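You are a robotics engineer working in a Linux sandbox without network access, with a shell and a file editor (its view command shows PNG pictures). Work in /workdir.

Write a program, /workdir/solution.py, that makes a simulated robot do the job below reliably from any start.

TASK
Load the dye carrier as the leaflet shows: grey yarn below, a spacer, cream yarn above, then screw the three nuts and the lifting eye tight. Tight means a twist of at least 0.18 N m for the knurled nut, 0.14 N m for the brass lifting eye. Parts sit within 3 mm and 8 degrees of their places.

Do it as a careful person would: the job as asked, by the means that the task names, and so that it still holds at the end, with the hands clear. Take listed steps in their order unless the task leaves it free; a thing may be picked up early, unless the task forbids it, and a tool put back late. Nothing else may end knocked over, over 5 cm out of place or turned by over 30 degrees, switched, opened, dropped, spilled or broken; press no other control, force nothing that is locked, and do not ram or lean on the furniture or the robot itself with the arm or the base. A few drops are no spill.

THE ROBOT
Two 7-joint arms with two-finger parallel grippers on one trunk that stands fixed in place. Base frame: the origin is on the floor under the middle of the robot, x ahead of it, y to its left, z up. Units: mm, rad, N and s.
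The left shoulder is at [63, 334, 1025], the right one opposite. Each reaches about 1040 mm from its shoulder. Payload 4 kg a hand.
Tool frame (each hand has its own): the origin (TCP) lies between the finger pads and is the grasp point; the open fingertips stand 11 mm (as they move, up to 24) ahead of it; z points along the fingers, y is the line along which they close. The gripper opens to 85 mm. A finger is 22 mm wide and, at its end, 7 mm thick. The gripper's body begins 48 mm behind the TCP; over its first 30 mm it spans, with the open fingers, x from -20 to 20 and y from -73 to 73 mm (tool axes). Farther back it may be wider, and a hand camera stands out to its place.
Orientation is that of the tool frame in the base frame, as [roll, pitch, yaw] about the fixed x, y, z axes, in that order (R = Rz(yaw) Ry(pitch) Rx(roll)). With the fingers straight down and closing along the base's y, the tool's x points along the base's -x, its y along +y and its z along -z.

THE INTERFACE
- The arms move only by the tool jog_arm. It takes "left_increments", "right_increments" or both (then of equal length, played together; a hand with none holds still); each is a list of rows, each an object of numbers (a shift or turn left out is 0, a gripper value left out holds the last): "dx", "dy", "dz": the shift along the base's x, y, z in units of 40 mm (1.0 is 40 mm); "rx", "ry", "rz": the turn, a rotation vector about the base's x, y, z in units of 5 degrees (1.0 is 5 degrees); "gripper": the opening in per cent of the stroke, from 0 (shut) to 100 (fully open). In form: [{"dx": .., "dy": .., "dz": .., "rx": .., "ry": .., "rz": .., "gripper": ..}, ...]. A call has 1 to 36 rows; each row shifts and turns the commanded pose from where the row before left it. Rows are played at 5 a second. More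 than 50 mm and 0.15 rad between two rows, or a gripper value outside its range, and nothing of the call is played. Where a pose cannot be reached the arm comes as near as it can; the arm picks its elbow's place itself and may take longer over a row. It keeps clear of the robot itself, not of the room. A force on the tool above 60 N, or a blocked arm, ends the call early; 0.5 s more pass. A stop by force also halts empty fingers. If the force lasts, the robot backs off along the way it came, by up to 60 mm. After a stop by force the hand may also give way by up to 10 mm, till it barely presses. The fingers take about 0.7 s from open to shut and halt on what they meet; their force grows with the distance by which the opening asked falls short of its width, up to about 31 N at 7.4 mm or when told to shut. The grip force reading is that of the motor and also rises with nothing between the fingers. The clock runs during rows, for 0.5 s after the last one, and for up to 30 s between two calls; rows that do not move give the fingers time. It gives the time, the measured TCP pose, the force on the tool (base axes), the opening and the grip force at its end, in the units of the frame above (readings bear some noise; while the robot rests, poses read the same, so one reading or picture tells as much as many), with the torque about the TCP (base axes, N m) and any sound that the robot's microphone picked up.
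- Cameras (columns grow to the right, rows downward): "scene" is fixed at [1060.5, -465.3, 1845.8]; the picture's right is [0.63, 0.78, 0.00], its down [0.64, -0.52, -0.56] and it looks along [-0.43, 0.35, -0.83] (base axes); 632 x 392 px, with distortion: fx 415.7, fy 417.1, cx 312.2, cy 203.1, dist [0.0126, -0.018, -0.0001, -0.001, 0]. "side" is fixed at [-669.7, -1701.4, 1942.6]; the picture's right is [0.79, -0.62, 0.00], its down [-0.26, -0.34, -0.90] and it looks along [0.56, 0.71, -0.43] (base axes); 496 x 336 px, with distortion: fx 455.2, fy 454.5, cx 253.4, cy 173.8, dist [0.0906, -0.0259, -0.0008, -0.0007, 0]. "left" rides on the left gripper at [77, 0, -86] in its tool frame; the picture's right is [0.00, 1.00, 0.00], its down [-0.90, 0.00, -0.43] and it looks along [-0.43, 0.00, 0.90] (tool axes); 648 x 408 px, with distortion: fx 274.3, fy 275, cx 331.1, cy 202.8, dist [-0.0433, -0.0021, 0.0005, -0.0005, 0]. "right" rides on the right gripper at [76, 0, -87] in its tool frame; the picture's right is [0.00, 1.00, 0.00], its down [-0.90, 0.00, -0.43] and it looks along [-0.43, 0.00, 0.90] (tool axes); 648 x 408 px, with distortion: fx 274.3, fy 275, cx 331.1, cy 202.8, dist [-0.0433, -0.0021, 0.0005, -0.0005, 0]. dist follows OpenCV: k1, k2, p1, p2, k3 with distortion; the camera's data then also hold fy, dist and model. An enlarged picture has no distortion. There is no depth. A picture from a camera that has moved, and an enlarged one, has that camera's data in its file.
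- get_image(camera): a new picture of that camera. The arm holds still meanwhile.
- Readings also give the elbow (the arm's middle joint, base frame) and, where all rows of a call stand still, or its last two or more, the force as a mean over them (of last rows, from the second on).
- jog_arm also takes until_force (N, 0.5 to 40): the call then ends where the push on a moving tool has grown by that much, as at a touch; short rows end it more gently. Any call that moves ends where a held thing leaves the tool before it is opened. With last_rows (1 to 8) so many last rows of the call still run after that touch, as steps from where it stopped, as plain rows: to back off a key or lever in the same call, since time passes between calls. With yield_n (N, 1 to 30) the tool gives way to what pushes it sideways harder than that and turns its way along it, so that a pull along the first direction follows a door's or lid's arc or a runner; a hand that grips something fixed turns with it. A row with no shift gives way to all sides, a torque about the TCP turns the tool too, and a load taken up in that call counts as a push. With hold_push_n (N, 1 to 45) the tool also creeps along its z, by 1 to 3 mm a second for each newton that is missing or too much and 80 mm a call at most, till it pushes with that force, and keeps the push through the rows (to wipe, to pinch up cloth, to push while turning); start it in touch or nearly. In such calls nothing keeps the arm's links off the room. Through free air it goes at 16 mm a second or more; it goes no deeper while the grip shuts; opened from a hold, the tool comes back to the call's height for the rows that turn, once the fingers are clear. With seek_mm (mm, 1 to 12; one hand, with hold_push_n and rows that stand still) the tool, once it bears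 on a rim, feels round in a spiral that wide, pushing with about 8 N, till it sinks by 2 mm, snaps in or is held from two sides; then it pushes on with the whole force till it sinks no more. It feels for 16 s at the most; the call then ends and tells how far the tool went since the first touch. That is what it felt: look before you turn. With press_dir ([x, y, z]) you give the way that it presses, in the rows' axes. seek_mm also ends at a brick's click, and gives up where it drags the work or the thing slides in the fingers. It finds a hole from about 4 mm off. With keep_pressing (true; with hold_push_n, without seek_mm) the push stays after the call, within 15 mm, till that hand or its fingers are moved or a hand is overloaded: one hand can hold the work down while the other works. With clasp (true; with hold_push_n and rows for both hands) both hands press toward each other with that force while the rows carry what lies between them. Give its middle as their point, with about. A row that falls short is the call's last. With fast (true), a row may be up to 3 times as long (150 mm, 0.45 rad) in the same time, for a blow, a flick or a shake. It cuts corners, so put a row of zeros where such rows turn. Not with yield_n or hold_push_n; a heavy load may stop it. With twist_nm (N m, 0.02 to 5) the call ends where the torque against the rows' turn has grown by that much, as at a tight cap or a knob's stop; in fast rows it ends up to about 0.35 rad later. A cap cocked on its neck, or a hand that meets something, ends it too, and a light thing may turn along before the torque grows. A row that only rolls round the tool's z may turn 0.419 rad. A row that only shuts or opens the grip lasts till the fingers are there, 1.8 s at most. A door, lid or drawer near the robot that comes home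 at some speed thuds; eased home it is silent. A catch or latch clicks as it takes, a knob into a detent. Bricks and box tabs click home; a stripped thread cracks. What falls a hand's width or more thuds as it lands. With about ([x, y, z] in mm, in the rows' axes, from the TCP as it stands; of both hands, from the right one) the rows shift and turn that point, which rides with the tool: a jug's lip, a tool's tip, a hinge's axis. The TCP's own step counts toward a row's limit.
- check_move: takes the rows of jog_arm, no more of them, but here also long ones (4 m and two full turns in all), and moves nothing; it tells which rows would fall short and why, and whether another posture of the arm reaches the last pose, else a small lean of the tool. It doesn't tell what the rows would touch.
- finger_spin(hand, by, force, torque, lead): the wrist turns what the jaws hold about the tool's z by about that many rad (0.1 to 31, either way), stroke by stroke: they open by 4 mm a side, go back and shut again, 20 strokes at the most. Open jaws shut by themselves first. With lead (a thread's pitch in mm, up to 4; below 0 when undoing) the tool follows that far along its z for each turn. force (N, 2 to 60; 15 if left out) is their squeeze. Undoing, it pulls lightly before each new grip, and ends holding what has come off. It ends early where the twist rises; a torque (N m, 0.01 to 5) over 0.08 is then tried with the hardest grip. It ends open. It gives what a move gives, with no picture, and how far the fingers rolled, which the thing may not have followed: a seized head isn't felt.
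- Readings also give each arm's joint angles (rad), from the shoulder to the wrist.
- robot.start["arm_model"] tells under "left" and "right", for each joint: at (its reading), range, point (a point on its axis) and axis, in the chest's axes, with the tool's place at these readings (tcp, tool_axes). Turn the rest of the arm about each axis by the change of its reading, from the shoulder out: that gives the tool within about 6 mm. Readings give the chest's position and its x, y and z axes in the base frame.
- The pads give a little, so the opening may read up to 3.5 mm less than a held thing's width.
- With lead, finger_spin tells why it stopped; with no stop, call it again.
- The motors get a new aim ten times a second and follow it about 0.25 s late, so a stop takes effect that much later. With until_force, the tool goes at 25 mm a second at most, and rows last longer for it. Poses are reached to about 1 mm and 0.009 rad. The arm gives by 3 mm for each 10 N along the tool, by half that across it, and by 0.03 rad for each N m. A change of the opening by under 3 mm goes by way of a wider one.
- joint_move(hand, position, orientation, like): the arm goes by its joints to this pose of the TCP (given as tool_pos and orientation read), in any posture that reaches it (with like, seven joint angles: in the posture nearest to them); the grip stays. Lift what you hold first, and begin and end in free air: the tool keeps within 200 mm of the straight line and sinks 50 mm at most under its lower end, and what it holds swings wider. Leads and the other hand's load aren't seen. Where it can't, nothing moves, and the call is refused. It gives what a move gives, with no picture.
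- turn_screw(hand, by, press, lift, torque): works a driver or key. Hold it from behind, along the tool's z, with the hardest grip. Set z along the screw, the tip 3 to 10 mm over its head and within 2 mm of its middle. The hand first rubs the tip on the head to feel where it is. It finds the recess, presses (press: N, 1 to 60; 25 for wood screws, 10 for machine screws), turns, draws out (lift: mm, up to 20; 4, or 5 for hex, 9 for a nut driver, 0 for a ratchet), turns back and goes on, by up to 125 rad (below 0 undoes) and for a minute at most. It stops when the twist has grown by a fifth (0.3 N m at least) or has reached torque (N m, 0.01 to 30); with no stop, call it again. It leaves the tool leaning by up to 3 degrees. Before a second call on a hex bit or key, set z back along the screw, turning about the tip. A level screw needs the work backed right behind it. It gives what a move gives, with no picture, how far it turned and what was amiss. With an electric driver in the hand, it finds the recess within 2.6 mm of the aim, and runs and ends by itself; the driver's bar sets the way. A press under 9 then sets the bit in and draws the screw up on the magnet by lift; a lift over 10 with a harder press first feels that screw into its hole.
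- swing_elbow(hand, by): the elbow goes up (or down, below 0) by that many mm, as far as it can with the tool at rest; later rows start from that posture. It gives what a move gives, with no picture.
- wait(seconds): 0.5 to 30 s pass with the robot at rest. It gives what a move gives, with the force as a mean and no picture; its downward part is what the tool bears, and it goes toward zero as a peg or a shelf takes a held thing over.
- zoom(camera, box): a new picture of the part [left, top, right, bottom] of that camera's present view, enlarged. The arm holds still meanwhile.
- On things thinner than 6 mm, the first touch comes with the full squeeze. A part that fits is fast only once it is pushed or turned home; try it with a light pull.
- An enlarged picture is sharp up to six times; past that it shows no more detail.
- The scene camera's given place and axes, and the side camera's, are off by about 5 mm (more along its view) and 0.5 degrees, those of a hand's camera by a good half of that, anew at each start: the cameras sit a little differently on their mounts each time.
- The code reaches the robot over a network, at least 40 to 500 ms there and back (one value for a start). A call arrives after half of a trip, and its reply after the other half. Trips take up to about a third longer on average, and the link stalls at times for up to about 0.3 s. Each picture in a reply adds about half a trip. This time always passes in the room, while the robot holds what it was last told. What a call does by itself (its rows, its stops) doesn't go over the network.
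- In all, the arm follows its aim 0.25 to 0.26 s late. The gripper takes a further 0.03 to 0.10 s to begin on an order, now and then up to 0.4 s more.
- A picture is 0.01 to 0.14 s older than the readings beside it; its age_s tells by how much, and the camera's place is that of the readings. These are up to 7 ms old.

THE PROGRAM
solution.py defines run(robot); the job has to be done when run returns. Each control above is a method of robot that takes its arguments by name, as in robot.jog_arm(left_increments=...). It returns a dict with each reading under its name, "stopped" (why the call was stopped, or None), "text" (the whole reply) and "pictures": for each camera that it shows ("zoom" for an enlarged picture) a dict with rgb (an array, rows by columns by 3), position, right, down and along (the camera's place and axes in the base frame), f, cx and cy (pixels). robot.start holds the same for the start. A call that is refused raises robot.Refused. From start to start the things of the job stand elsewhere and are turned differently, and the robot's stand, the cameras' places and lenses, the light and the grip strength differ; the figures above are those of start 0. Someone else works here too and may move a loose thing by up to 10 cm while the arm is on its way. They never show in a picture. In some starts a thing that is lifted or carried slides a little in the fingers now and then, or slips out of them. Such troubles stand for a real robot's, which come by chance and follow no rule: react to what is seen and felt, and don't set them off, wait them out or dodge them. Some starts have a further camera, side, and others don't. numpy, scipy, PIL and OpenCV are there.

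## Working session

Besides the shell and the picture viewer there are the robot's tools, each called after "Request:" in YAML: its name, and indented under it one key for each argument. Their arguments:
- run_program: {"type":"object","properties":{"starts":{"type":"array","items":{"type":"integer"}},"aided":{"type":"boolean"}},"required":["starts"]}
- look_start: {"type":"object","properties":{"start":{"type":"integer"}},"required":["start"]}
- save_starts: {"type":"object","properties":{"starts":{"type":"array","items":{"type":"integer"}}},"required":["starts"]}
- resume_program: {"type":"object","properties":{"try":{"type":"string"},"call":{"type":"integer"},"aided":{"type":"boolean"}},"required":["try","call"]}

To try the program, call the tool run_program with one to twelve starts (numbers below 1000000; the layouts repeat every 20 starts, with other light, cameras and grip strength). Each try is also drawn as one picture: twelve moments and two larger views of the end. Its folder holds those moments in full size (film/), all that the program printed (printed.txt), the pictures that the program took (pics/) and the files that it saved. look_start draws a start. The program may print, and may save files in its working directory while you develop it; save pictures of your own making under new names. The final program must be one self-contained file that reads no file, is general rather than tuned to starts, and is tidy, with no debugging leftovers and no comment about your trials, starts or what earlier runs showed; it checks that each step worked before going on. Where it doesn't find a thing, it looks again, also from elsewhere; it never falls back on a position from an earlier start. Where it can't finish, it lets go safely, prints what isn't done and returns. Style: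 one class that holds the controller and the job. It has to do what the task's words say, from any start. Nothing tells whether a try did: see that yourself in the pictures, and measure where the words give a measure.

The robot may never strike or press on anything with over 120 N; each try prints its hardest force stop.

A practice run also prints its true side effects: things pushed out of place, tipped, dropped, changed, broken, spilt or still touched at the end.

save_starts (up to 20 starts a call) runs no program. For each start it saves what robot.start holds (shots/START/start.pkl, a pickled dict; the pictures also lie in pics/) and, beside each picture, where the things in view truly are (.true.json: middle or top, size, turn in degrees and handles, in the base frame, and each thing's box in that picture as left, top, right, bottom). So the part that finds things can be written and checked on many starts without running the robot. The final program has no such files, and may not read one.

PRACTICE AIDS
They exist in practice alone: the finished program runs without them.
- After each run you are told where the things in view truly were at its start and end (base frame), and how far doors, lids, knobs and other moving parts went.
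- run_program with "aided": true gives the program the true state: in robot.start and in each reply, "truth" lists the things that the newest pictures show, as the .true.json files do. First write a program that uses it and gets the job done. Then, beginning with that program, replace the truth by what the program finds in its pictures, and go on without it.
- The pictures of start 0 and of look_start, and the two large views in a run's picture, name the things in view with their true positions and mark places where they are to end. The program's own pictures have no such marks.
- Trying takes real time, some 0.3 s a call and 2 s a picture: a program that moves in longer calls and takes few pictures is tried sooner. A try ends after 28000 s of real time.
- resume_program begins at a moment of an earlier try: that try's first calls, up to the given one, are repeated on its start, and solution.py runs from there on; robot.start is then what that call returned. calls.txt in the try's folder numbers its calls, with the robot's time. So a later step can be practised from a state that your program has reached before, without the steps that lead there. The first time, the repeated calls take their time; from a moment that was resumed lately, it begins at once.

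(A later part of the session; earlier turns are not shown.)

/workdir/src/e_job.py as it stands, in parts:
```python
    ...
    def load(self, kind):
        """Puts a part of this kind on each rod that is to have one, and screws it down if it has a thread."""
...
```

```bash
cd /workdir; cat src/d_stub.py src/e_job.py; nproc; free -g
```

```text
    # ---------------------------------------------------------------- seeing (aided)
    KN={'grey':'grey','cream':'cream','orange':'spacer','knurled':'nut','brass':'eye'}
    def note(self,*a):
        with open('log.txt','a') as f: print(self.state['time_s'],*a,file=f)
    def shoot(self,hand,tag,point=None,radius=None,**extra):
        import json
        if point is None: r=self.robot.get_image(camera=hand)
        else:
            p,R=self.measured(hand); c=p+R@[77,0,-86.]; A=R@np.array([[0,1,0],[-.9028,0,-.43],[-.43,0,.9028]]).T
            q=A.T@(point-c); x=q[:2]/q[2]; x=x*(1-.0433*(x@x)); u=274.3*x[0]+331;v=275*x[1]+203; k=max(radius*274/q[2],30)
            r=self.robot.zoom(camera=hand,box=[int(np.clip(u-k,0,620)),int(np.clip(v-k,0,380)),int(np.clip(u+k,28,648)),int(np.clip(v+k,28,408))])
        T=[t for t in r.get('truth',[]) if 'size' in t]
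        p,R=self.measured(hand)
        with open('pics.jsonl','a') as f:
            print(json.dumps(dict(hand=hand,tag=tag,p=p.tolist(),R=R.tolist(),pose=self.pose[hand].tolist(),opening=self.opening(hand),truth=T,loaded=self.loaded,t=self.state['time_s'],**extra)),file=f)
        return T
    def kindof(self,t): return self.KN.get(t['name'].split()[0]) if t['name'].split()[-1] in('package','spacer','nut','eye') else None
    def note_carrier(self,T):
        for t in T:
            if t['name']=='dye carrier':
                c=np.array([*t['centre'][:2],t['yaw']+90.])
                if self.carrier is not None and np.abs(c-self.carrier).max()>.5: self.note('CARRIER',c)
                self.carrier=c
    def survey(self):
        T={}
        for hand,ys in(('left',(300,30)),('right',(-100,-400))):
            self.take_turn(hand); self.grip(hand,85)
            self.travel(hand,self.rest_pose(hand))
            for x,t,y in((440,24,ys[0]),(600,28,ys[0]),(600,28,ys[1]),(440,24,ys[1])):
                self.move(hand,np.array([x,y,1190,0,t,0.]))
                for q in self.shoot(hand,'survey'): T[q['name']+str(q['centre'])]=q
        T=list(T.values()); self.note_carrier(T); self.parts=[]
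        for t in T:
            k=self.kindof(t)
            if t['name']=='leaflet': self.easel=self.easel_spheres(np.array([*t['centre'][:2],850.]),t['yaw']+90)
            if k and t['foot_top_z'][0]<853 and t['tilt']<10:
                self.parts.append(Record(kind=k,foot=np.array([*t['centre'][:2],850.]),yaw=t['yaw'],radius=KINDS[k].radius,height=KINDS[k].height))
            elif k and (t['tilt']>10 or np.hypot(*(t['centre'][:2]-self.carrier[:2]))>60): self.note('TIPPED',t)
        self.note('survey',len(self.parts))
    def calibrate(self):
        point=self.rod(POST)+UP*90
        for hand in('right','left'):
            self.take_turn(hand)
            for tilt,roll,d in((25,-100,150),(15,0,130),(48,0,150),(25,100,150)):
                pose=self.viewpoint(hand,point,d,tilt,roll); self.note('view',hand,None if pose is None else pose.round())
                if pose is not None: self.travel(hand,pose); self.shoot(hand,'calib',point,110)
    def sight(self,hand,part):
        T=[t for t in self.shoot(hand,'sight',part.foot+UP*part.height*.6,45,kind=part.kind,foot=part.foot.tolist()) if self.kindof(t)==part.kind and t['tilt']<10]
        T=[t for t in T if np.hypot(*(t['centre'][:2]-part.foot[:2]))<15]
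        if not T: self.note('NOT SEEN'); self.shoot(hand,'missing'); return False
        part.foot=np.array([*T[0]['centre'][:2],850.]); part.yaw=T[0]['yaw']; return True
    def check_carrier(self,hand):
        self.note_carrier(self.shoot(hand,'carrier',self.rod(POST)+UP*60,115))
    def check_hold(self,hand):
        part=self.held[hand]; p,R=self.measured(hand); mid=p+R@part.offset+UP*part.height/2
        T=[t for t in self.shoot(hand,'hold',mid+UP*part.height*.2,part.radius+14,kind=part.kind,offset=part.offset.tolist(),tilt=float(part.tilt)) if self.kindof(t)==part.kind]
        T=[t for t in T if np.linalg.norm(t['centre']-mid)<30]
        if not T: self.note('HOLD not in truth'); return self.holds(hand)
        d=(T[0]['centre']-mid)@R; self.note('hold',d.round(1),T[0]['tilt'])
        if np.linalg.norm(d)>1.5: part.offset=part.offset+d*[1,0,1]; self.note('SLID')
        self.ring_yaw=T[0]['yaw']
        return self.holds(hand)
    def seated(self,hand,index,height):
        kind=self.loaded[index][-1]; size=KINDS[kind]; mid=self.rod(index)+UP*(height+size.height/2)
        self.grip(hand,70)
        T=self.shoot(hand,'seated',mid+UP*size.height*.3,50,kind=kind,rod=index,height=height); self.note_carrier(T)
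        T=[t for t in T if self.kindof(t)==kind and np.linalg.norm(t['centre']-mid)<30]
        self.note('seated',[((t['centre']-mid).round(1),t['tilt']) for t in T])
        if T: self.ring_yaw=T[0]['yaw']
        self.check_carrier(hand)
        return True

    # ---------------------------------------------------------------- the job

    def pick(self, move):
        """Looks at the part from close by, grips it and lifts it. Returns whether it is in the hand."""
        hand, part, pose = move.hand, move.part, move.pose
        size, tilt = KINDS[part.kind], pose[4]
        self.take_turn(hand)
        self.grip(hand, size.width + 22)
        for _ in range(3):
            self.travel(hand, raised(pose, HOVER))
            before = part.foot.copy()
            if not self.sight(hand, part):
                return False
            pose = self.pose_for(part.foot, self.grip_offset(part.kind, tilt), *pose[3:5])
            askew = abs(wrap(pose[3] - part.yaw, 180)) if part.kind == 'eye' else 0
            if np.linalg.norm(part.foot - before) < 6 and askew < 30:
                break
            plan = self.pick_plan(hand, part, tilt)
            if not plan:
                return False
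            pose = plan[1]
        self.grip(hand, size.width + 16)
        self.move(hand, raised(pose, HOVER - 15))
        self.move(hand, pose, until_force=5)
        if self.pose[hand][2] < pose[2] + 4:
            if abs(self.grip(hand, 0) - size.width) < 4.5 and self.holds(hand):
                place, frame = self.measured(hand)
                part.offset = (part.foot - place) @ frame * [1, 0, 1]
                part.tilt = tilt
                self.parts = [other for other in self.parts if other is not part]
                self.held[hand] = part
                self.move(hand, raised(pose, HOVER))
                return self.holds(hand)
            self.grip(hand, size.width + 16)
        self.move(hand, raised(pose, HOVER))
        return False

    def foot_height(self, hand):
        place, frame = self.measured(hand)
        return (place + frame @ self.held[hand].offset)[2] - self.table

    def line_up(self, hand, index):
        """Brings the held part over a rod's tip. Returns (yaw, release height), or None."""
        part = self.held[hand]
        for _ in range(4):
            plan = self.place_plan(hand, part.kind, index, part.offset, part.tilt)
            if not plan:
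                return None
            tip, offset, tilt = self.tip(index), part.offset, part.tilt
            if not self.travel(hand, self.pose_for(tip + UP * 14, offset, plan[1], tilt)):
                return None
            self.check_carrier(hand)
            if not self.check_hold(hand):
                return None
            if np.linalg.norm(self.tip(index) - tip) + np.linalg.norm(part.offset - offset) < 4 and abs(part.tilt - tilt) < 3:
                return plan[1:]
        return None

    def lower(self, hand, index, yaw, release):
        """Slides the held part down its rod, feeling round where it catches. Returns whether it got there."""
        part, tip = self.held[hand], self.tip(index)[2] - self.table
        threaded = part.kind in TWIST
        centre = self.rod(index)
        pattern = iter(np.vstack([1.8 * heading(np.arange(0, 360, 90.0)), 3.4 * heading(np.arange(45, 405, 60.0))]))
        shift = np.zeros(3)

        def at(height):
            return self.pose_for(centre + shift + UP * height, part.offset, yaw, part.tilt)

        self.move(hand, at(tip + 5))
        while self.holds(hand):
            self.move(hand, at(release - (4 if threaded else 0)), until_force=4)
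            height, push = self.foot_height(hand), self.reading(hand, 'ft_force') * [1, 1, 0]
            self.note('lower', part.kind, round(height, 1), release, shift.round(1), self.reading(hand, 'ft_force'))
            if height < release + (2 if threaded else 4):
                return self.holds(hand)
            step = next(pattern, None)
            if step is None:
                break
            shift = shift + 0.25 * push if np.linalg.norm(push) > 2.5 else step
            self.move(hand, raised(self.pose[hand], 2.5), at(height + 2.5))
        self.move(hand, raised(self.pose[hand], tip + 14 - self.foot_height(hand)))
        return False

    def withdraw(self, hand, index, opening):
        """Opens the fingers and goes straight up until they are over the rod's tip and all on it."""
        self.grip(hand, opening)
        self.held[hand] = None
        top = max([self.tip(index)[2] - self.table] + [KINDS[kind].rest + KINDS[kind].height for kind in self.loaded[index]])
        pose = self.pose[hand]
        self.move(hand, raised(pose, self.table + top + 30 - pose[2]))

    def put_on(self, hand, index):
        """Puts the held part on a rod. Returns whether it was then seen in its place."""
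        part = self.held[hand]
        for _ in range(2):
            plan = self.line_up(hand, index)
            if plan and self.lower(hand, index, *plan):
                self.loaded[index].append(part.kind)
                self.withdraw(hand, index, KINDS[part.kind].width + 10)
                if self.seated(hand, index, KINDS[part.kind].rest):
                    return True
                self.loaded[index].pop()
                return False
            if not self.holds(hand):
                break
        return False

    def turn(self, plan, kind, foot, yaw, step, before=(), after=(), **options):
        """Turns the hand about a rod's axis to the yaw, ending with the gripped part's foot at foot."""
        hand, offset = plan.hand, self.stroke_offset(kind, plan.tilt)
        start = self.pose[hand]
        count = int(abs(yaw - start[3]) / step) + 1
        feet = np.linspace(start[:3] + axes(start) @ offset, foot, count + 1)[1:]
        poses = [self.pose_for(point, offset, angle, plan.tilt)
                 for point, angle in zip(feet, np.linspace(start[3], yaw, count + 1)[1:])]
        why = self.play(hand, [*before, *poses, *after], **options)
        if self.holds(hand):
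            place, frame = self.measured(hand)
            across = unit(frame[:, 1] * [1, 1, 0])
            plan.axis += 0.5 * across * ((place + frame @ offset - plan.axis) @ across)
            self.pose[hand][3] += wrap(bearing(-frame[:, 1]) - 90 - self.pose[hand][3]) if why else 0
        self.note('turn', round(self.pose[hand][3]), plan.axis.round(1), self.reading(hand, 'ft_force'),
                  self.reading(hand, 'torque'), self.opening(hand), self.reading(hand, 'grip_force'), (why or '')[20:70])
        return why

    def screw(self, index, near):
        """Runs the part on top of a rod down its thread and tightens it. Returns whether it is tight."""
        kind = self.loaded[index][-1]
        size, plan = KINDS[kind], self.stroke_plan(kind, index, near)
        if not plan:
            return False
        hand, offset, plan.axis = plan.hand, self.stroke_offset(kind, plan.tilt), self.rod(index)
        self.note('screw', plan)
        low, yaw, squeeze = plan.low, plan.high, size.width - 6.0
        if kind == 'eye':
            low, squeeze = plan.high - 90, 0
            yaw = plan.high - (plan.high - self.ring_yaw) % 90
        self.take_turn(hand)
        self.grip(hand, 44)
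        pose = self.pose_for(plan.axis + UP * size.rest, offset, yaw, plan.tilt)
        self.travel(hand, raised(pose, 25))
        self.move(hand, pose, until_force=5)
        quick = {'step': 22, 'fast': True}
        turned, tight = 0.0, False
        while turned < 9 * 360 and not tight:
            height = max(size.seat, size.rest - PITCH * turned / 360)
            self.turn(plan, kind, plan.axis + UP * height, yaw, before=[44], after=[None, squeeze], **quick)
            if not self.holds(hand) and self.opening(hand) < squeeze + 1.5:
                break
            if kind == 'nut':
                squeeze += np.clip((self.reading(hand, 'grip_force') - 19) / 8, -2, 2)
            pace = quick if plan.tilt == 0 and turned + yaw - low < 4.5 * 360 else {'step': 8}
            sink = PITCH * (yaw - low) / 360 + 0.3
            why = self.turn(plan, kind, plan.axis + UP * (height - sink), low, twist_nm=0.15, **pace)
            turned += yaw - self.pose[hand][3]
            yaw = plan.high
            if why and 'torque' in why:
                tight = self.tighten(plan, kind, height - sink)
                yaw = plan.high - (plan.high - self.pose[hand][3]) % 90 if kind == 'eye' else yaw
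        self.note('screwed', turned, tight)
        self.grip(hand, 44)
        self.move(hand, raised(self.pose[hand], 25))
        return tight and self.seated(hand, index, size.seat)

    def tighten(self, plan, kind, height):
        """Turns on slowly with the hardest grip. Returns whether the wanted twist was felt."""
        hand = plan.hand
        if kind == 'nut':
            self.turn(plan, kind, plan.axis + UP * height, plan.high, step=22, fast=True, before=[44], after=[None, 0])
        why = self.turn(plan, kind, plan.axis + UP * height, self.pose[hand][3] - 17.5, step=0.5, twist_nm=TWIST[kind])
        return bool(why and 'torque' in why) or self.twist(plan) > 0.8 * TWIST[kind]

    def twist(self, plan):
        """The torque that the hand now puts on the screw, as a mean of several readings."""
        total = 0.0
        for _ in range(6):
            self.state = self.robot.wait(seconds=0.5)
            lever = self.measured(plan.hand)[0] - plan.axis
            total += self.reading(plan.hand, 'torque')[2] + np.cross(lever, self.reading(plan.hand, 'ft_force'))[2] / 1000
        return total / 6

    def load(self, kind):
        """Puts a part of this kind on each rod that is to have one, and screws it down if it has a thread."""
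        rods, failures = [POST] if kind == 'eye' else [0, 1, 2], 0
        while rods:
            move = self.choose(kind, rods)
            self.note('move', kind, move and (move.hand, move.rod, move.pose.round(), move.part.foot))
            if move and self.pick(move) and self.put_on(move.hand, move.rod):
                rods.remove(move.rod)
                if kind in TWIST and any(self.screw(move.rod, move.hand) for _ in range(2)):
                    self.tight.add(move.rod)
                continue
            failures += 1
            if failures > 5:
                raise RuntimeError(f'a {KINDS[kind].name} could not be put in its place')
            self.recover(kind)

    def recover(self, kind):
        """Empties the hands and looks over the table anew."""
        for hand in HANDS:
            if self.held[hand] and self.holds(hand):
                raise RuntimeError('put down')
            self.held[hand] = None
        self.survey()

    def run(self):
        try:
            for hand in HANDS:
                self.reset_posture(hand)
            self.survey()
            self.calibrate()
            for kind in KINDS:
                self.load(kind)
        except (RuntimeError, self.robot.Refused) as error:
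            print('Stopped:', error)
        for hand in HANDS:
            self.travel(hand, self.rest_pose(hand))
        print('tight', self.tight)


def run(robot):
    CarrierLoader(robot).run()
2
               total        used        free      shared  buff/cache   available
Mem:               3           0           3           0           0           3
Swap:              0           0           0
```

```bash
cd /workdir; cat data.py geo.py mk.py base.py | head -150; ls runs | head -80; ls runs/013_start0 runs/013_start0/pics | head -60; du -sh runs
```

```text
import json,glob,numpy as np,cv2,os
from base import *
def loadpic(f):
    j=json.load(open(f[:-4]+'.json')); j['rgb']=cv2.imread(f)[:,:,::-1].copy(); j['file']=f
    for k in ('position','right','down','along','dist'):
        if k in j: j[k]=np.array(j[k],float)
    return j
def loadrun(d):
    L=json.load(open(d+'/log.json')); fs=sorted(f for f in glob.glob(d+'/pics/*.png') if not os.path.basename(f).startswith('000'))
    assert len(fs)==len(L['log']),(len(fs),len(L['log']))
    return [(h,tag,np.array(p),Rot.from_euler('xyz',o).as_matrix(),f) for (h,tag,p,o),f in zip(L['log'],fs)],L['truth']
import json,numpy as np,cv2,sys
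from base import *
def load(f):
    j=json.load(open(f+'.json')); j['im']=cv2.imread(f+'.png'); j['A']=np.array([j['right'],j['down'],j['along']]).T; j['c']=np.array(j['position']); return j
def proj(j,P):
    q=(np.atleast_2d(P)-j['c'])@j['A']; return q[:,:2]/q[:,2:]*j['f']+[j['cx'],j['cy']]
def back(j,uv,p,R,axis,val):
    d=j['A']@np.array([(uv[0]-j['cx'])/j['f'],(uv[1]-j['cy'])/j['f'],1]); o=R.T@(j['c']-p); d=R.T@d
    return (o+d*(val-o[axis])/d[axis]).round(1)
if __name__=='__main__':
    P='runs/005_start0/pics/'
    j=load(P+'007_zoom'); p=np.array([450.3,-230.9,1099.0]); R=att(0)
    for n,uv,y in [('blk',(388,76),-18),('blk',(448,76),-18),('cam low',(115,76),-21),('cam',(168,45),-21),('cam',(62,5),-21),('pad',(295,328),-49),('pad',(342,328),-49),('link',(272,72),-30),('link',(364,72),-30),('link',(285,240),-55),('link',(350,240),-55),('body',(262,5),0),('body',(375,5),0)]: print(n,back(j,uv,p,R,1,y))
    j=load(P+'009_zoom'); p=np.array([450.3,-230.9,1098.7]); R=att(90)
    print(j['c'])
    for n,uv,x in [('cam',(930-648,105),70),('cam',(1002-648,105),70),('knuckle',(805-648,50),13),('coupler',(808-648,195),13),('foll',(852-648,222),10),('pad',(858-648,280),8),('tip',(872-648,294),11),('tip',(886-648,294),11),('palm',(965-648,166),15),('palm',(917-648,160),15),('body',(870-648,60),0)]: print(n,back(j,uv,p,R,0,x))
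    j=load(P+'011_zoom'); p=np.array([450.4,-230.8,1098.8])
    for n,uv,x in [('knuckle',(1421-1296,90),13),('coupler',(1494-1296,238),13),('coupler',(1508-1296,247),13),('foll',(1540-1296,262),10),('pad',(1547-1296,335),8),('tip',(1561-1296,355),11),('tip',(1577-1296,355),11),('link',(1540-1296,245),17)]: print(n,back(j,uv,p,R,0,x))
import sys,cv2,numpy as np
# usage: mk.py out cols scale files...
out,cols,sc=sys.argv[1],int(sys.argv[2]),float(sys.argv[3])
ims=[]
for f in sys.argv[4:]:
    im=cv2.imread(f); im=cv2.resize(im,None,fx=sc,fy=sc,interpolation=cv2.INTER_CUBIC if sc>1 else cv2.INTER_AREA)
    cv2.putText(im,f.split('/')[-1][:-4],(3,14),0,0.5,(0,255,255),1); ims.append(im)
H=max(i.shape[0] for i in ims);W=max(i.shape[1] for i in ims)
rows=-(-len(ims)//cols); M=np.zeros((rows*H,cols*W,3),np.uint8)
for k,i in enumerate(ims): M[k//cols*H:k//cols*H+i.shape[0],k%cols*W:k%cols*W+i.shape[1]]=i
cv2.imwrite(out,M)
import numpy as np, cv2, time
from scipy.spatial.transform import Rotation as Rot
def Rz(a): return Rot.from_euler('z',a,degrees=True).as_matrix()
def Ry(a): return Rot.from_euler('y',a,degrees=True).as_matrix()
def Rx(a): return Rot.from_euler('x',a,degrees=True).as_matrix()
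def att(g,t=0): return Rz(g)@Ry(-t)@Rx(180)
class Fail(Exception): pass
class B:
    def __init__(s,robot):
        s.r=robot; s.st=robot.start
        s.cmd={h:s.pose(h) for h in ('left','right')}
    def pose(s,h):
        return np.array(s.st[h+'_tool_pos'],float), Rot.from_euler('xyz',s.st[h+'_orientation']).as_matrix()
    def go(s,h,p=None,R=None,g=None,step=40,ang=0.13,still=0,d=None,quiet=False,**kw):
        p0,R0=s.cmd[h]
        if d is not None: p=p0+d
        p=p0 if p is None else np.array(p,float); R=R0 if R is None else R
        d=p-p0
        w=Rot.from_matrix(R@R0.T).as_rotvec()
        n=int(max(1,np.ceil(np.linalg.norm(d)/step),np.ceil(np.linalg.norm(w)/ang)))
        row=dict(zip(['dx','dy','dz','rx','ry','rz'],map(float,np.r_[d/n/40,np.degrees(w)/n/5])))
        if g is not None: row['gripper']=g/85*100
        if not d.any() and np.linalg.norm(w)<1e-9 and g is not None: row={'gripper':row['gripper']}
        rows=[row]*n+[{'dx':0.0}]*still
        s.cmd[h]=(p,R)
        while rows:
            s.st=s.r.jog_arm(**{h+'_increments':rows[:36]},**kw); rows=rows[36:]
            if 'out of reach' in s.st['text']:
                s.rep(h); raise Fail('short')
            if s.st['stopped']:
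                s.cmd[h]=s.pose(h); break
        if not quiet: s.rep(h)
        return s.st
    def rep(s,h):
        st=s.st
        print(st['time_s'],h[0],st[h+'_tool_pos'],st[h+'_orientation'],'F',st[h+'_ft_force'],'T',st[h+'_torque'],'w',st[h+'_gripper_width'],st[h+'_grip_force'],'q',np.round(st[h+'_joint angles'],1).tolist(),(st['stopped'] or '')[:110])
        for l in st['text'].split('\n'):
            if not l.startswith(('time_s','left_','right_','chest','left joints','right joints','stopped')): print('   >>',l)
    def cam(s,h):
        p,R=s.pose(h)
        c=np.array([77,0,-86.]);A=np.array([[0,1,0],[-.9028,0,-.43],[-.43,0,.9028]]).T
        return p+R@c,R@A
    def zoomat(s,h,P,rad):
        c,A=s.cam(h)
        q=A.T@(np.array(P,float)-c); x=q[:2]/q[2]; r2=x@x; x=x*(1-.0433*r2)
        u=274.3*x[0]+331;v=275*x[1]+203; k=rad*274/q[2]
        box=[int(max(0,u-k)),int(max(0,v-k)),int(min(648,u+k)),int(min(408,v+k))]
        r=s.r.zoom(camera=h,box=box); return r
    def truth(s,name,r=None):
        r=r or s.r.get_image(camera='scene')
        print('   truth',[(t['name'][:6],t['centre'],t['yaw'],t['tilt']) for t in r['truth'] if name in t['name']])
002_start0
003_start0
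004_start0
005_start0
006_start0
007_start0
008_start0
008_start1
008_start10
008_start11
008_start2
008_start3
008_start4
008_start5
008_start6
008_start7
008_start8
008_start9
009_start0
009_start1
009_start7
009_start9
010_start0
011_start0
012_start0
013_start0
013_start1
013_start11
013_start12
013_start14
013_start16
013_start18
013_start19
013_start2
013_start3
013_start5
013_start7
runs/013_start0:
calls.txt
film
film.png
log.txt
pics
pics.jsonl
printed.txt
solution.py

runs/013_start0/pics:
000_left.json
000_left.png
000_right.json
000_right.png
000_scene.json
000_scene.png
000_side.json
000_side.png
010_left.json
010_left.png
013_left.json
013_left.png
015_left.json
015_left.png
018_left.json
018_left.png
024_right.json
024_right.png
026_right.json
026_right.png
028_right.json
028_right.png
031_right.json
031_right.png
033_zoom.json
033_zoom.png
036_zoom.json
036_zoom.png
038_zoom.json
038_zoom.png
041_zoom.json
041_zoom.png
045_zoom.json
045_zoom.png
047_zoom.json
047_zoom.png
050_zoom.json
050_zoom.png
052_zoom.json
052_zoom.png
056_zoom.json
056_zoom.png
065_zoom.json
065_zoom.png
066_zoom.json
066_zoom.png
074_zoom.json
074_zoom.png
075_zoom.json
752M	runs
```

```bash
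cd /workdir; cat > ds.py <<'E'
import json,glob,os,numpy as np,cv2
def loadpic(f):
    j=json.load(open(f[:-4]+'.json')); j['rgb']=cv2.imread(f)[:,:,::-1].copy(); j['file']=f
    for k in ('position','right','down','along','dist'):
        if k in j: j[k]=np.array(j[k],float)
    return j
def run(n,pre='013'):
    d=f'runs/{pre}_start{n}'
    fs=sorted((f for f in glob.glob(d+'/pics/*.png') if not os.path.basename(f).startswith('000')),key=lambda f:int(os.path.basename(f).split('_')[0]))
    L=[json.loads(l) for l in open(d+'/pics.jsonl')]
    assert len(L)==len(fs),(len(L),len(fs))
    for l,f in zip(L,fs): l['file']=f
    return L
STARTS=[0,1,2,3,5,7,11,12,14,16,18,19]
E
python3 -c "
import ds
for n in ds.STARTS:
    L=ds.run(n); print(n,len(L))
L=ds.run(0)
print([ (l['tag'],l.get('kind'),l['file'][-12:-4]) for l in L])
print(L[0]['truth'][:30])
"; cat runs/013_start0/pics/010_left.json; cat runs/013_start0/pics/033_zoom.json; python3 mk.py /tmp/a.png 3 0.9 runs/013_start0/pics/0{10,13,15,18}_left.png runs/013_start0/pics/0{24,26,28,31}_right.png runs/013_start0/pics/000_scene.png
```

```text
0 87
1 89
2 100
3 89
5 123
7 95
11 98
12 107
14 89
16 98
18 89
19 98
[('survey', None, '010_left'), ('survey', None, '013_left'), ('survey', None, '015_left'), ('survey', None, '018_left'), ('survey', None, '24_right'), ('survey', None, '26_right'), ('survey', None, '28_right'), ('survey', None, '31_right'), ('calib', None, '033_zoom'), ('calib', None, '036_zoom'), ('calib', None, '038_zoom'), ('calib', None, '041_zoom'), ('calib', None, '045_zoom'), ('calib', None, '047_zoom'), ('calib', None, '050_zoom'), ('calib', None, '052_zoom'), ('sight', 'grey', '056_zoom'), ('carrier', None, '065_zoom'), ('hold', 'grey', '066_zoom'), ('seated', 'grey', '074_zoom'), ('carrier', None, '075_zoom'),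 ('sight', 'grey', '081_zoom'), ('carrier', None, '089_zoom'), ('hold', 'grey', '090_zoom'), ('seated', 'grey', '097_zoom'), ('carrier', None, '098_zoom'), ('sight', 'grey', '102_zoom'), ('carrier', None, '110_zoom'), ('hold', 'grey', '111_zoom'), ('seated', 'grey', '118_zoom'), ('carrier', None, '119_zoom'), ('sight', 'spacer', '124_zoom'), ('carrier', None, '132_zoom'), ('hold', 'spacer', '133_zoom'), ('seated', 'spacer', '146_zoom'), ('carrier', None, '147_zoom'), ('sight', 'spacer', '152_zoom'), ('carrier', None, '160_zoom'), ('hold', 'spacer', '161_zoom'), ('seated', 'spacer', '168_zoom'), ('carrier', None, '169_zoom'), ('sight', 'spacer', '172_zoom'), ('carrier', None, '180_zoom'), ('hold', 'spacer', '181_zoom'), ('seated', 'spacer', '188_zoom'), ('carrier', None, '189_zoom'), ('sight', 'cream', '196_zoom'), ('carrier', None, '203_zoom'), ('hold', 'cream', '204_zoom'), ('seated', 'cream', '211_zoom'), ('carrier', None, '212_zoom'), ('sight', 'cream', '215_zoom'), ('carrier', None, '223_zoom'), ('hold', 'cream', '224_zoom'), ('seated', 'cream', '230_zoom'), ('carrier', None, '231_zoom'), ('sight', 'cream', '235_zoom'), ('carrier', None, '242_zoom'), ('hold', 'cream', '243_zoom'), ('seated', 'cream', '250_zoom'), ('carrier', None, '251_zoom'), ('sight', 'nut', '254_zoom'), ('carrier', None, '261_zoom'), ('hold', 'nut', '262_zoom'), ('seated', 'nut', '269_zoom'), ('carrier', None, '270_zoom'), ('seated', 'nut', '483_zoom'), ('carrier', None, '484_zoom'), ('sight', 'nut', '488_zoom'), ('carrier', None, '495_zoom'), ('hold', 'nut', '496_zoom'), ('seated', 'nut', '502_zoom'), ('carrier', None, '503_zoom'), ('seated', 'nut', '628_zoom'), ('carrier', None, '629_zoom'), ('sight', 'nut', '632_zoom'), ('carrier', None, '639_zoom'), ('hold', 'nut', '640_zoom'), ('seated', 'nut',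 '646_zoom'), ('carrier', None, '647_zoom'), ('sight', 'eye', '645_zoom'), ('carrier', None, '652_zoom'), ('hold', 'eye', '653_zoom'), ('seated', 'eye', '659_zoom'), ('carrier', None, '660_zoom'), ('seated', 'eye', '718_zoom'), ('carrier', None, '719_zoom')]
[{'name': 'grey yarn package', 'centre': [788.0, 158.0, 874.0], 'size': [51.0, 51.0, 48.0], 'yaw': 81.0, 'tilt': 0, 'foot_top_z': [850.0, 898.0]}, {'name': 'cream yarn package', 'centre': [693.0, -18.0, 874.0], 'size': [51.0, 51.0, 48.0], 'yaw': -165.0, 'tilt': 0, 'foot_top_z': [850.0, 898.0]}, {'name': 'orange spacer', 'centre': [769.0, -10.0, 856.0], 'size': [38.0, 38.0, 12.0], 'yaw': -63.0, 'tilt': 0, 'foot_top_z': [850.0, 862.0]}, {'name': 'grey yarn package', 'centre': [599.0, 13.0, 874.0], 'size': [51.0, 51.0, 48.0], 'yaw': -96.0, 'tilt': 0, 'foot_top_z': [850.0, 898.0]}, {'name': 'cream yarn package', 'centre': [725.0, -452.0, 874.0], 'size': [51.0, 51.0, 48.0], 'yaw': 163.0, 'tilt': 0, 'foot_top_z': [850.0, 898.0]}, {'name': 'orange spacer', 'centre': [601.0, 117.0, 856.0], 'size': [38.0, 38.0, 12.0], 'yaw': -59.0, 'tilt': 0, 'foot_top_z': [850.0, 862.0]}, {'name': 'grey yarn package', 'centre': [705.0, 100.0, 874.0], 'size': [51.0, 51.0, 48.0], 'yaw': -82.0, 'tilt': 0, 'foot_top_z': [850.0, 898.0]}, {'name': 'cream yarn package', 'centre': [633.0, -545.0, 874.0], 'size': [51.0, 51.0, 48.0], 'yaw': -52.0, 'tilt': 0, 'foot_top_z': [850.0, 898.0]}, {'name': 'orange spacer', 'centre': [531.0, 98.0, 856.0], 'size': [38.0, 38.0, 12.0], 'yaw': -135.0, 'tilt': 0, 'foot_top_z': [850.0, 862.0]}, {'name': 'knurled nut', 'centre': [625.0, -326.0, 859.0], 'size': [38.0, 38.0, 18.0], 'yaw': -55.0, 'tilt': 0, 'foot_top_z': [850.0, 868.0]}, {'name': 'knurled nut', 'centre': [632.0, -413.0, 859.0], 'size': [38.0, 38.0, 18.0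], 'yaw': -120.0, 'tilt': 0, 'foot_top_z': [850.0, 868.0]}, {'name': 'knurled nut', 'centre': [533.0, -422.0, 859.0], 'size': [38.0, 38.0, 18.0], 'yaw': -38.0, 'tilt': 0, 'foot_top_z': [850.0, 868.0]}, {'name': 'brass lifting eye', 'centre': [500.0, -138.0, 875.0], 'size': [34.0, 26.0, 50.0], 'yaw': -46.0, 'tilt': 0, 'foot_top_z': [850.0, 900.0]}, {'name': 'leaflet', 'centre': [619.0, 430.0, 983.0], 'size': [420.0, 193.0, 265.0], 'yaw': -87.0, 'tilt': 0, 'foot_top_z': [850.0, 1115.0]}]
{"position": [474.7, 299.8, 1300.0], "right": [0.0016, -1.0, 0.0013], "down": [-0.9994, -0.0015, 0.034], "along": [-0.034, -0.0013, -0.9994], "f": 274.3, "cx": 331.1, "cy": 202.8, "fy": 275.0, "dist": [-0.0433, -0.0021, 0.0005, -0.0005, 0], "model": "radial", "age_s": 0.048}{"position": [570.5, -262.4, 1150.0], "right": [-0.9075, -0.0581, -0.4161], "down": [-0.263, 0.8509, 0.4548], "along": [0.3276, 0.5221, -0.7874], "f": 442.7, "cx": 324.7, "cy": 281.4, "age_s": 0.038}
```

View /tmp/a.png

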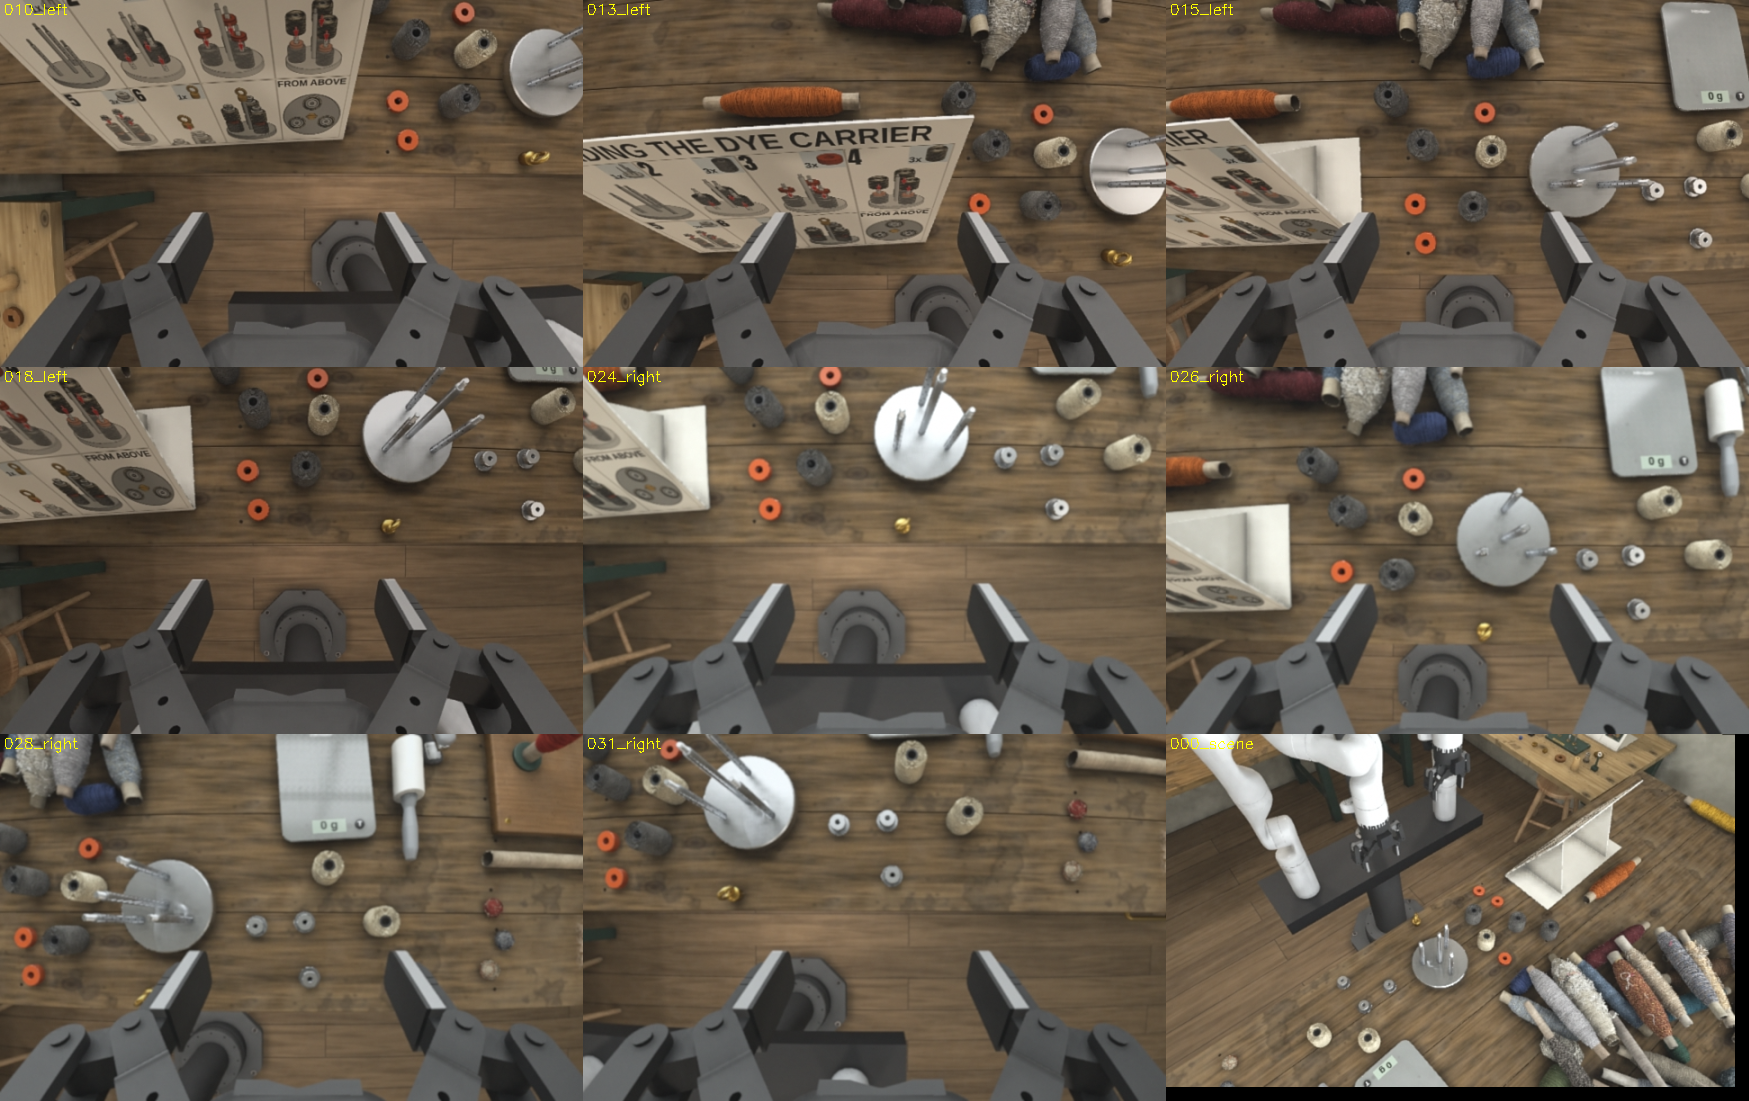

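```bash
cd /workdir; python3 - <<'E'
import ds,subprocess
L=ds.run(0)
fs=[l['file'] for l in L if l['tag']=='calib']+[l['file'] for l in L if l['tag']=='sight'][0::2][:7]
subprocess.run(['python3','mk.py','/tmp/a.png','4','0.72']+fs)
fs=[l['file'] for l in L if l['tag'] in('hold',)][0::3]+[l['file'] for l in L if l['tag'] in('seated',)][2::2]+[l['file'] for l in L if l['tag'] in('carrier',)][0::4]
subprocess.run(['python3','mk.py','/tmp/b.png','5','0.58']+fs)
E
```

```text
(no output)
```

View /tmp/a.png

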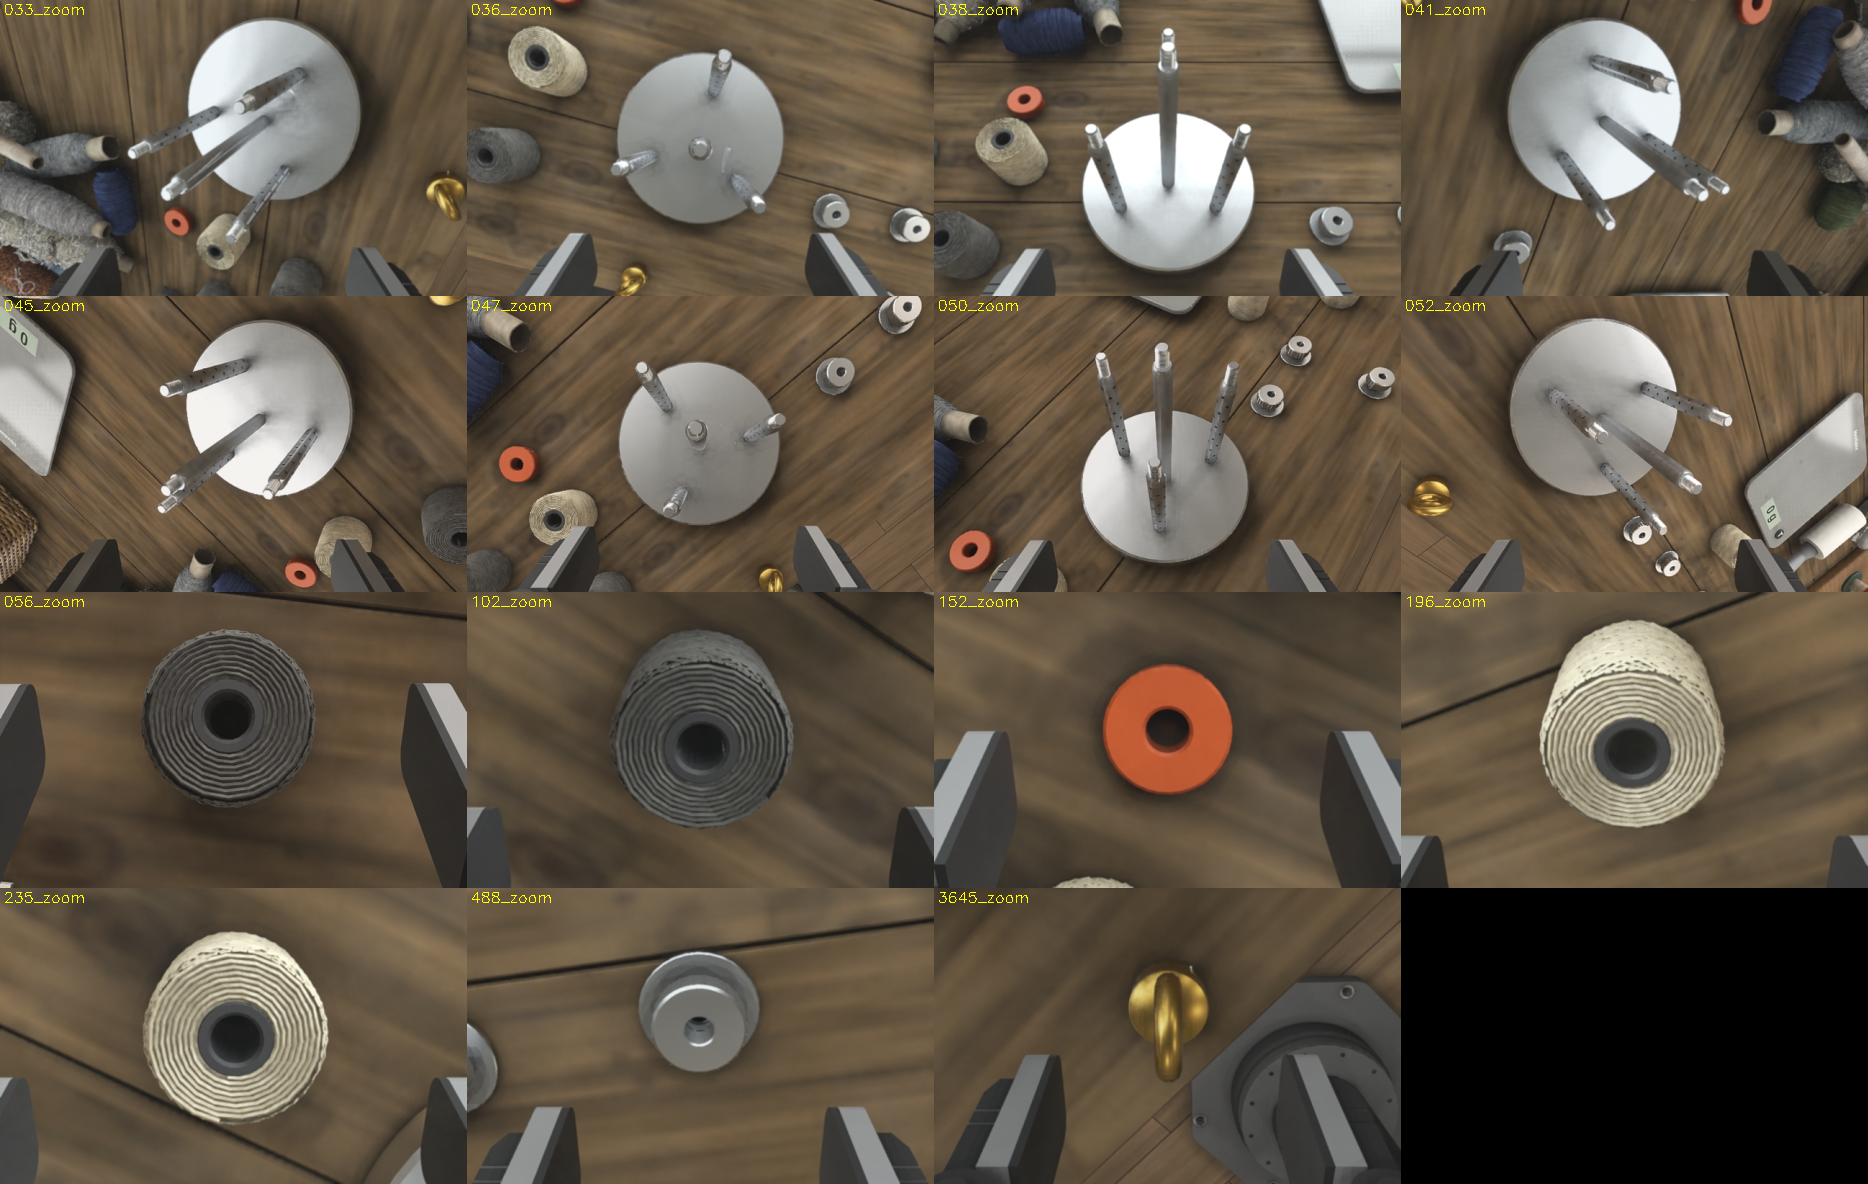

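View /tmp/b.png

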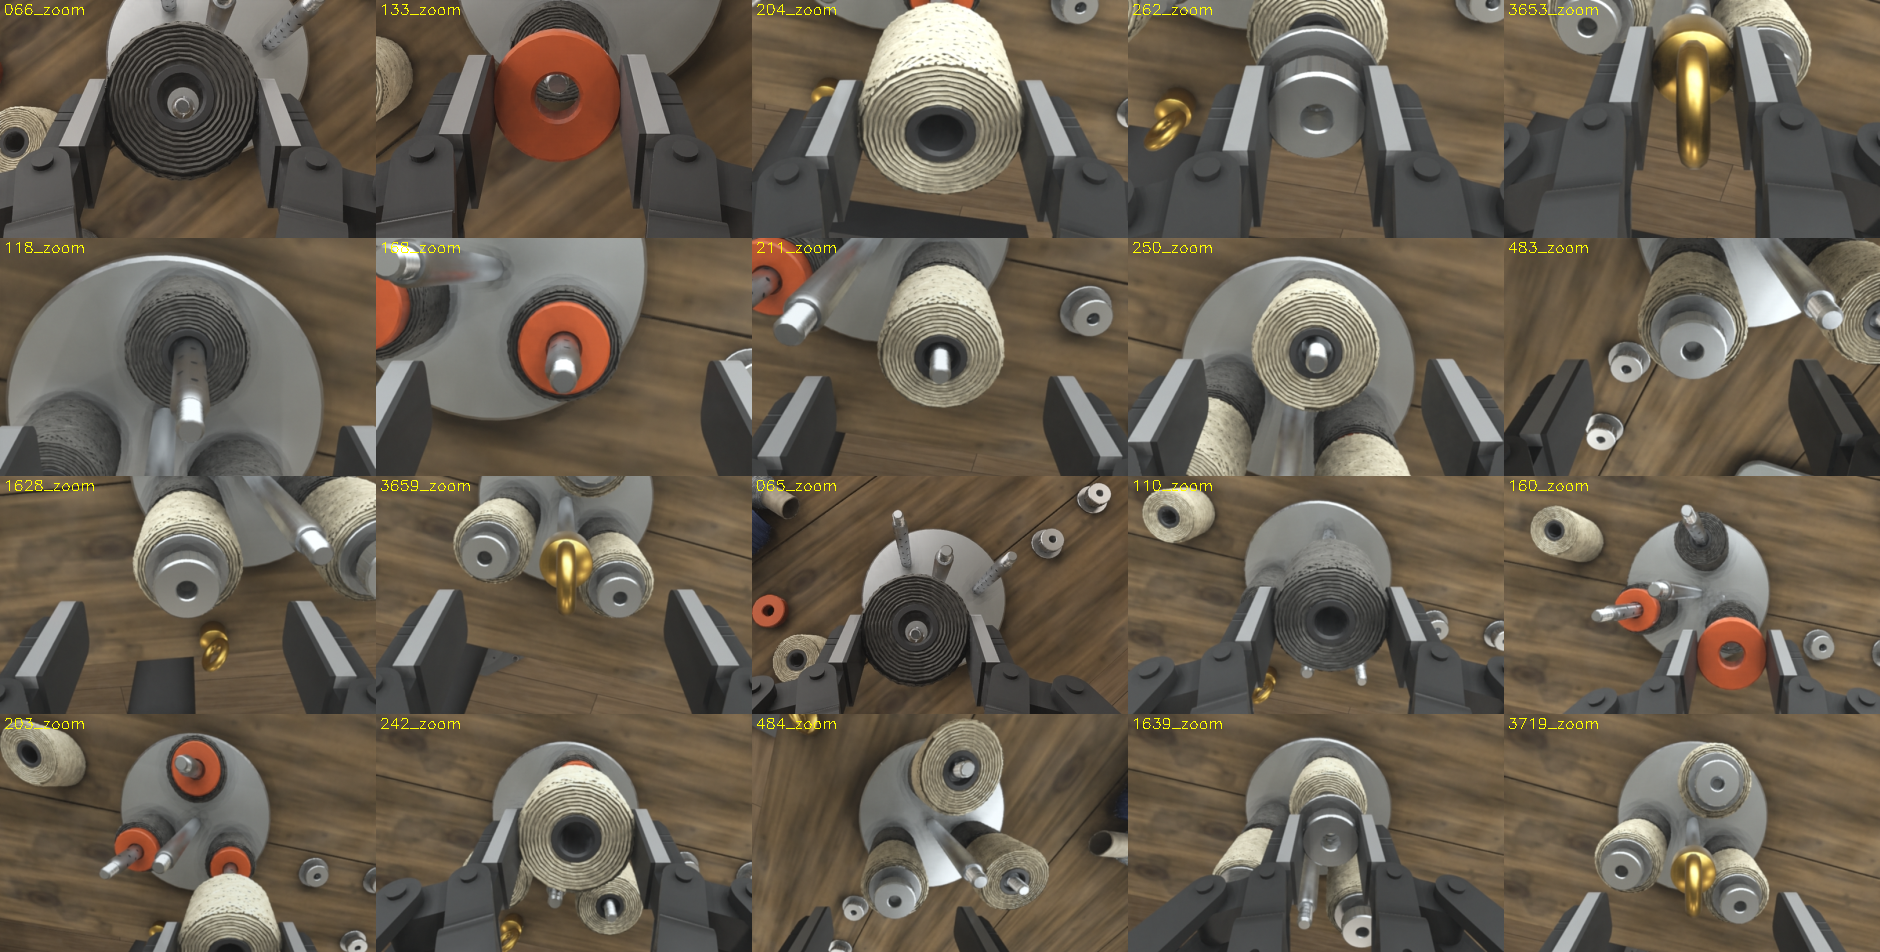

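```bash
cd /workdir; for n in 2 11 12 16 19 5; do echo "== $n"; grep -n -B1 -A0 "survey" runs/013_start$n/log.txt | grep -v turn | cut -c1-170| tail -n +3; done; sed -n 1,6p runs/013_start2/calls.txt | cut -c1-200
```

```text
== 2
98-507.4 move nut ('right', 1, array([ 734., -231.,  881.,    8.,    8.,    0.]), array([ 736., -231.,  850.]))
99:550.8 survey 3
== 11
52-352.6 move nut ('right', 2, array([ 528., -182.,  881.,   17.,    8.,    0.]), array([ 530., -182.,  850.]))
53:396.7 survey 4
== 12
148-739.5 move nut ('right', 0, array([ 636., -539.,  881.,  -20.,    8.,    0.]), array([ 638., -540.,  850.]))
149:788.0 survey 2
150-788.0 move nut ('right', 0, array([ 638., -508.,  881.,  -17.,    8.,    0.]), array([ 640., -508.,  850.]))
151:836.4 survey 2
== 16
144-725.8 move nut ('left', 0, array([411., -30., 880., -46.,   0.,   0.]), array([411., -30., 850.]))
145:777.5 survey 2
== 19
24-186.1 move spacer ('left', 1, array([675., 263., 877., -16.,   8.,   0.]), array([676., 263., 850.]))
25:244.0 survey 10
== 5
228-1072.4 TIPPED {'name': 'brass lifting eye', 'centre': [507.0, -54.0, 860.0], 'size': [34.0, 26.0, 50.0], 'yaw': 75.0, 'tilt': 105, 'foot_top_z': [841.0, 879.0]}
229:1072.4 survey 0
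--
231-1098.4 TIPPED {'name': 'brass lifting eye', 'centre': [507.0, -54.0, 860.0], 'size': [34.0, 26.0, 50.0], 'yaw': 75.0, 'tilt': 105, 'foot_top_z': [841.0, 879.0]}
232:1098.4 survey 0
--
234-1123.8 TIPPED {'name': 'brass lifting eye', 'centre': [507.0, -54.0, 860.0], 'size': [34.0, 26.0, 50.0], 'yaw': 75.0, 'tilt': 105, 'foot_top_z': [841.0, 879.0]}
235:1123.8 survey 0
--
237-1149.2 TIPPED {'name': 'brass lifting eye', 'centre': [507.0, -54.0, 860.0], 'size': [34.0, 26.0, 50.0], 'yaw': 75.0, 'tilt': 105, 'foot_top_z': [841.0, 879.0]}
238:1149.2 survey 0
--
240-1178.0 TIPPED {'name': 'brass lifting eye', 'centre': [507.0, -54.0, 860.0], 'size': [34.0, 26.0, 50.0], 'yaw': 75.0, 'tilt': 105, 'foot_top_z': [841.0, 879.0]}
241:1178.0 survey 0
1 1.2 s jog_arm
2 9.2 s joint_move
3 10.0 s jog_arm
4 17.0 s joint_move
5 18.0 s jog_arm
6 18.8 s jog_arm
```

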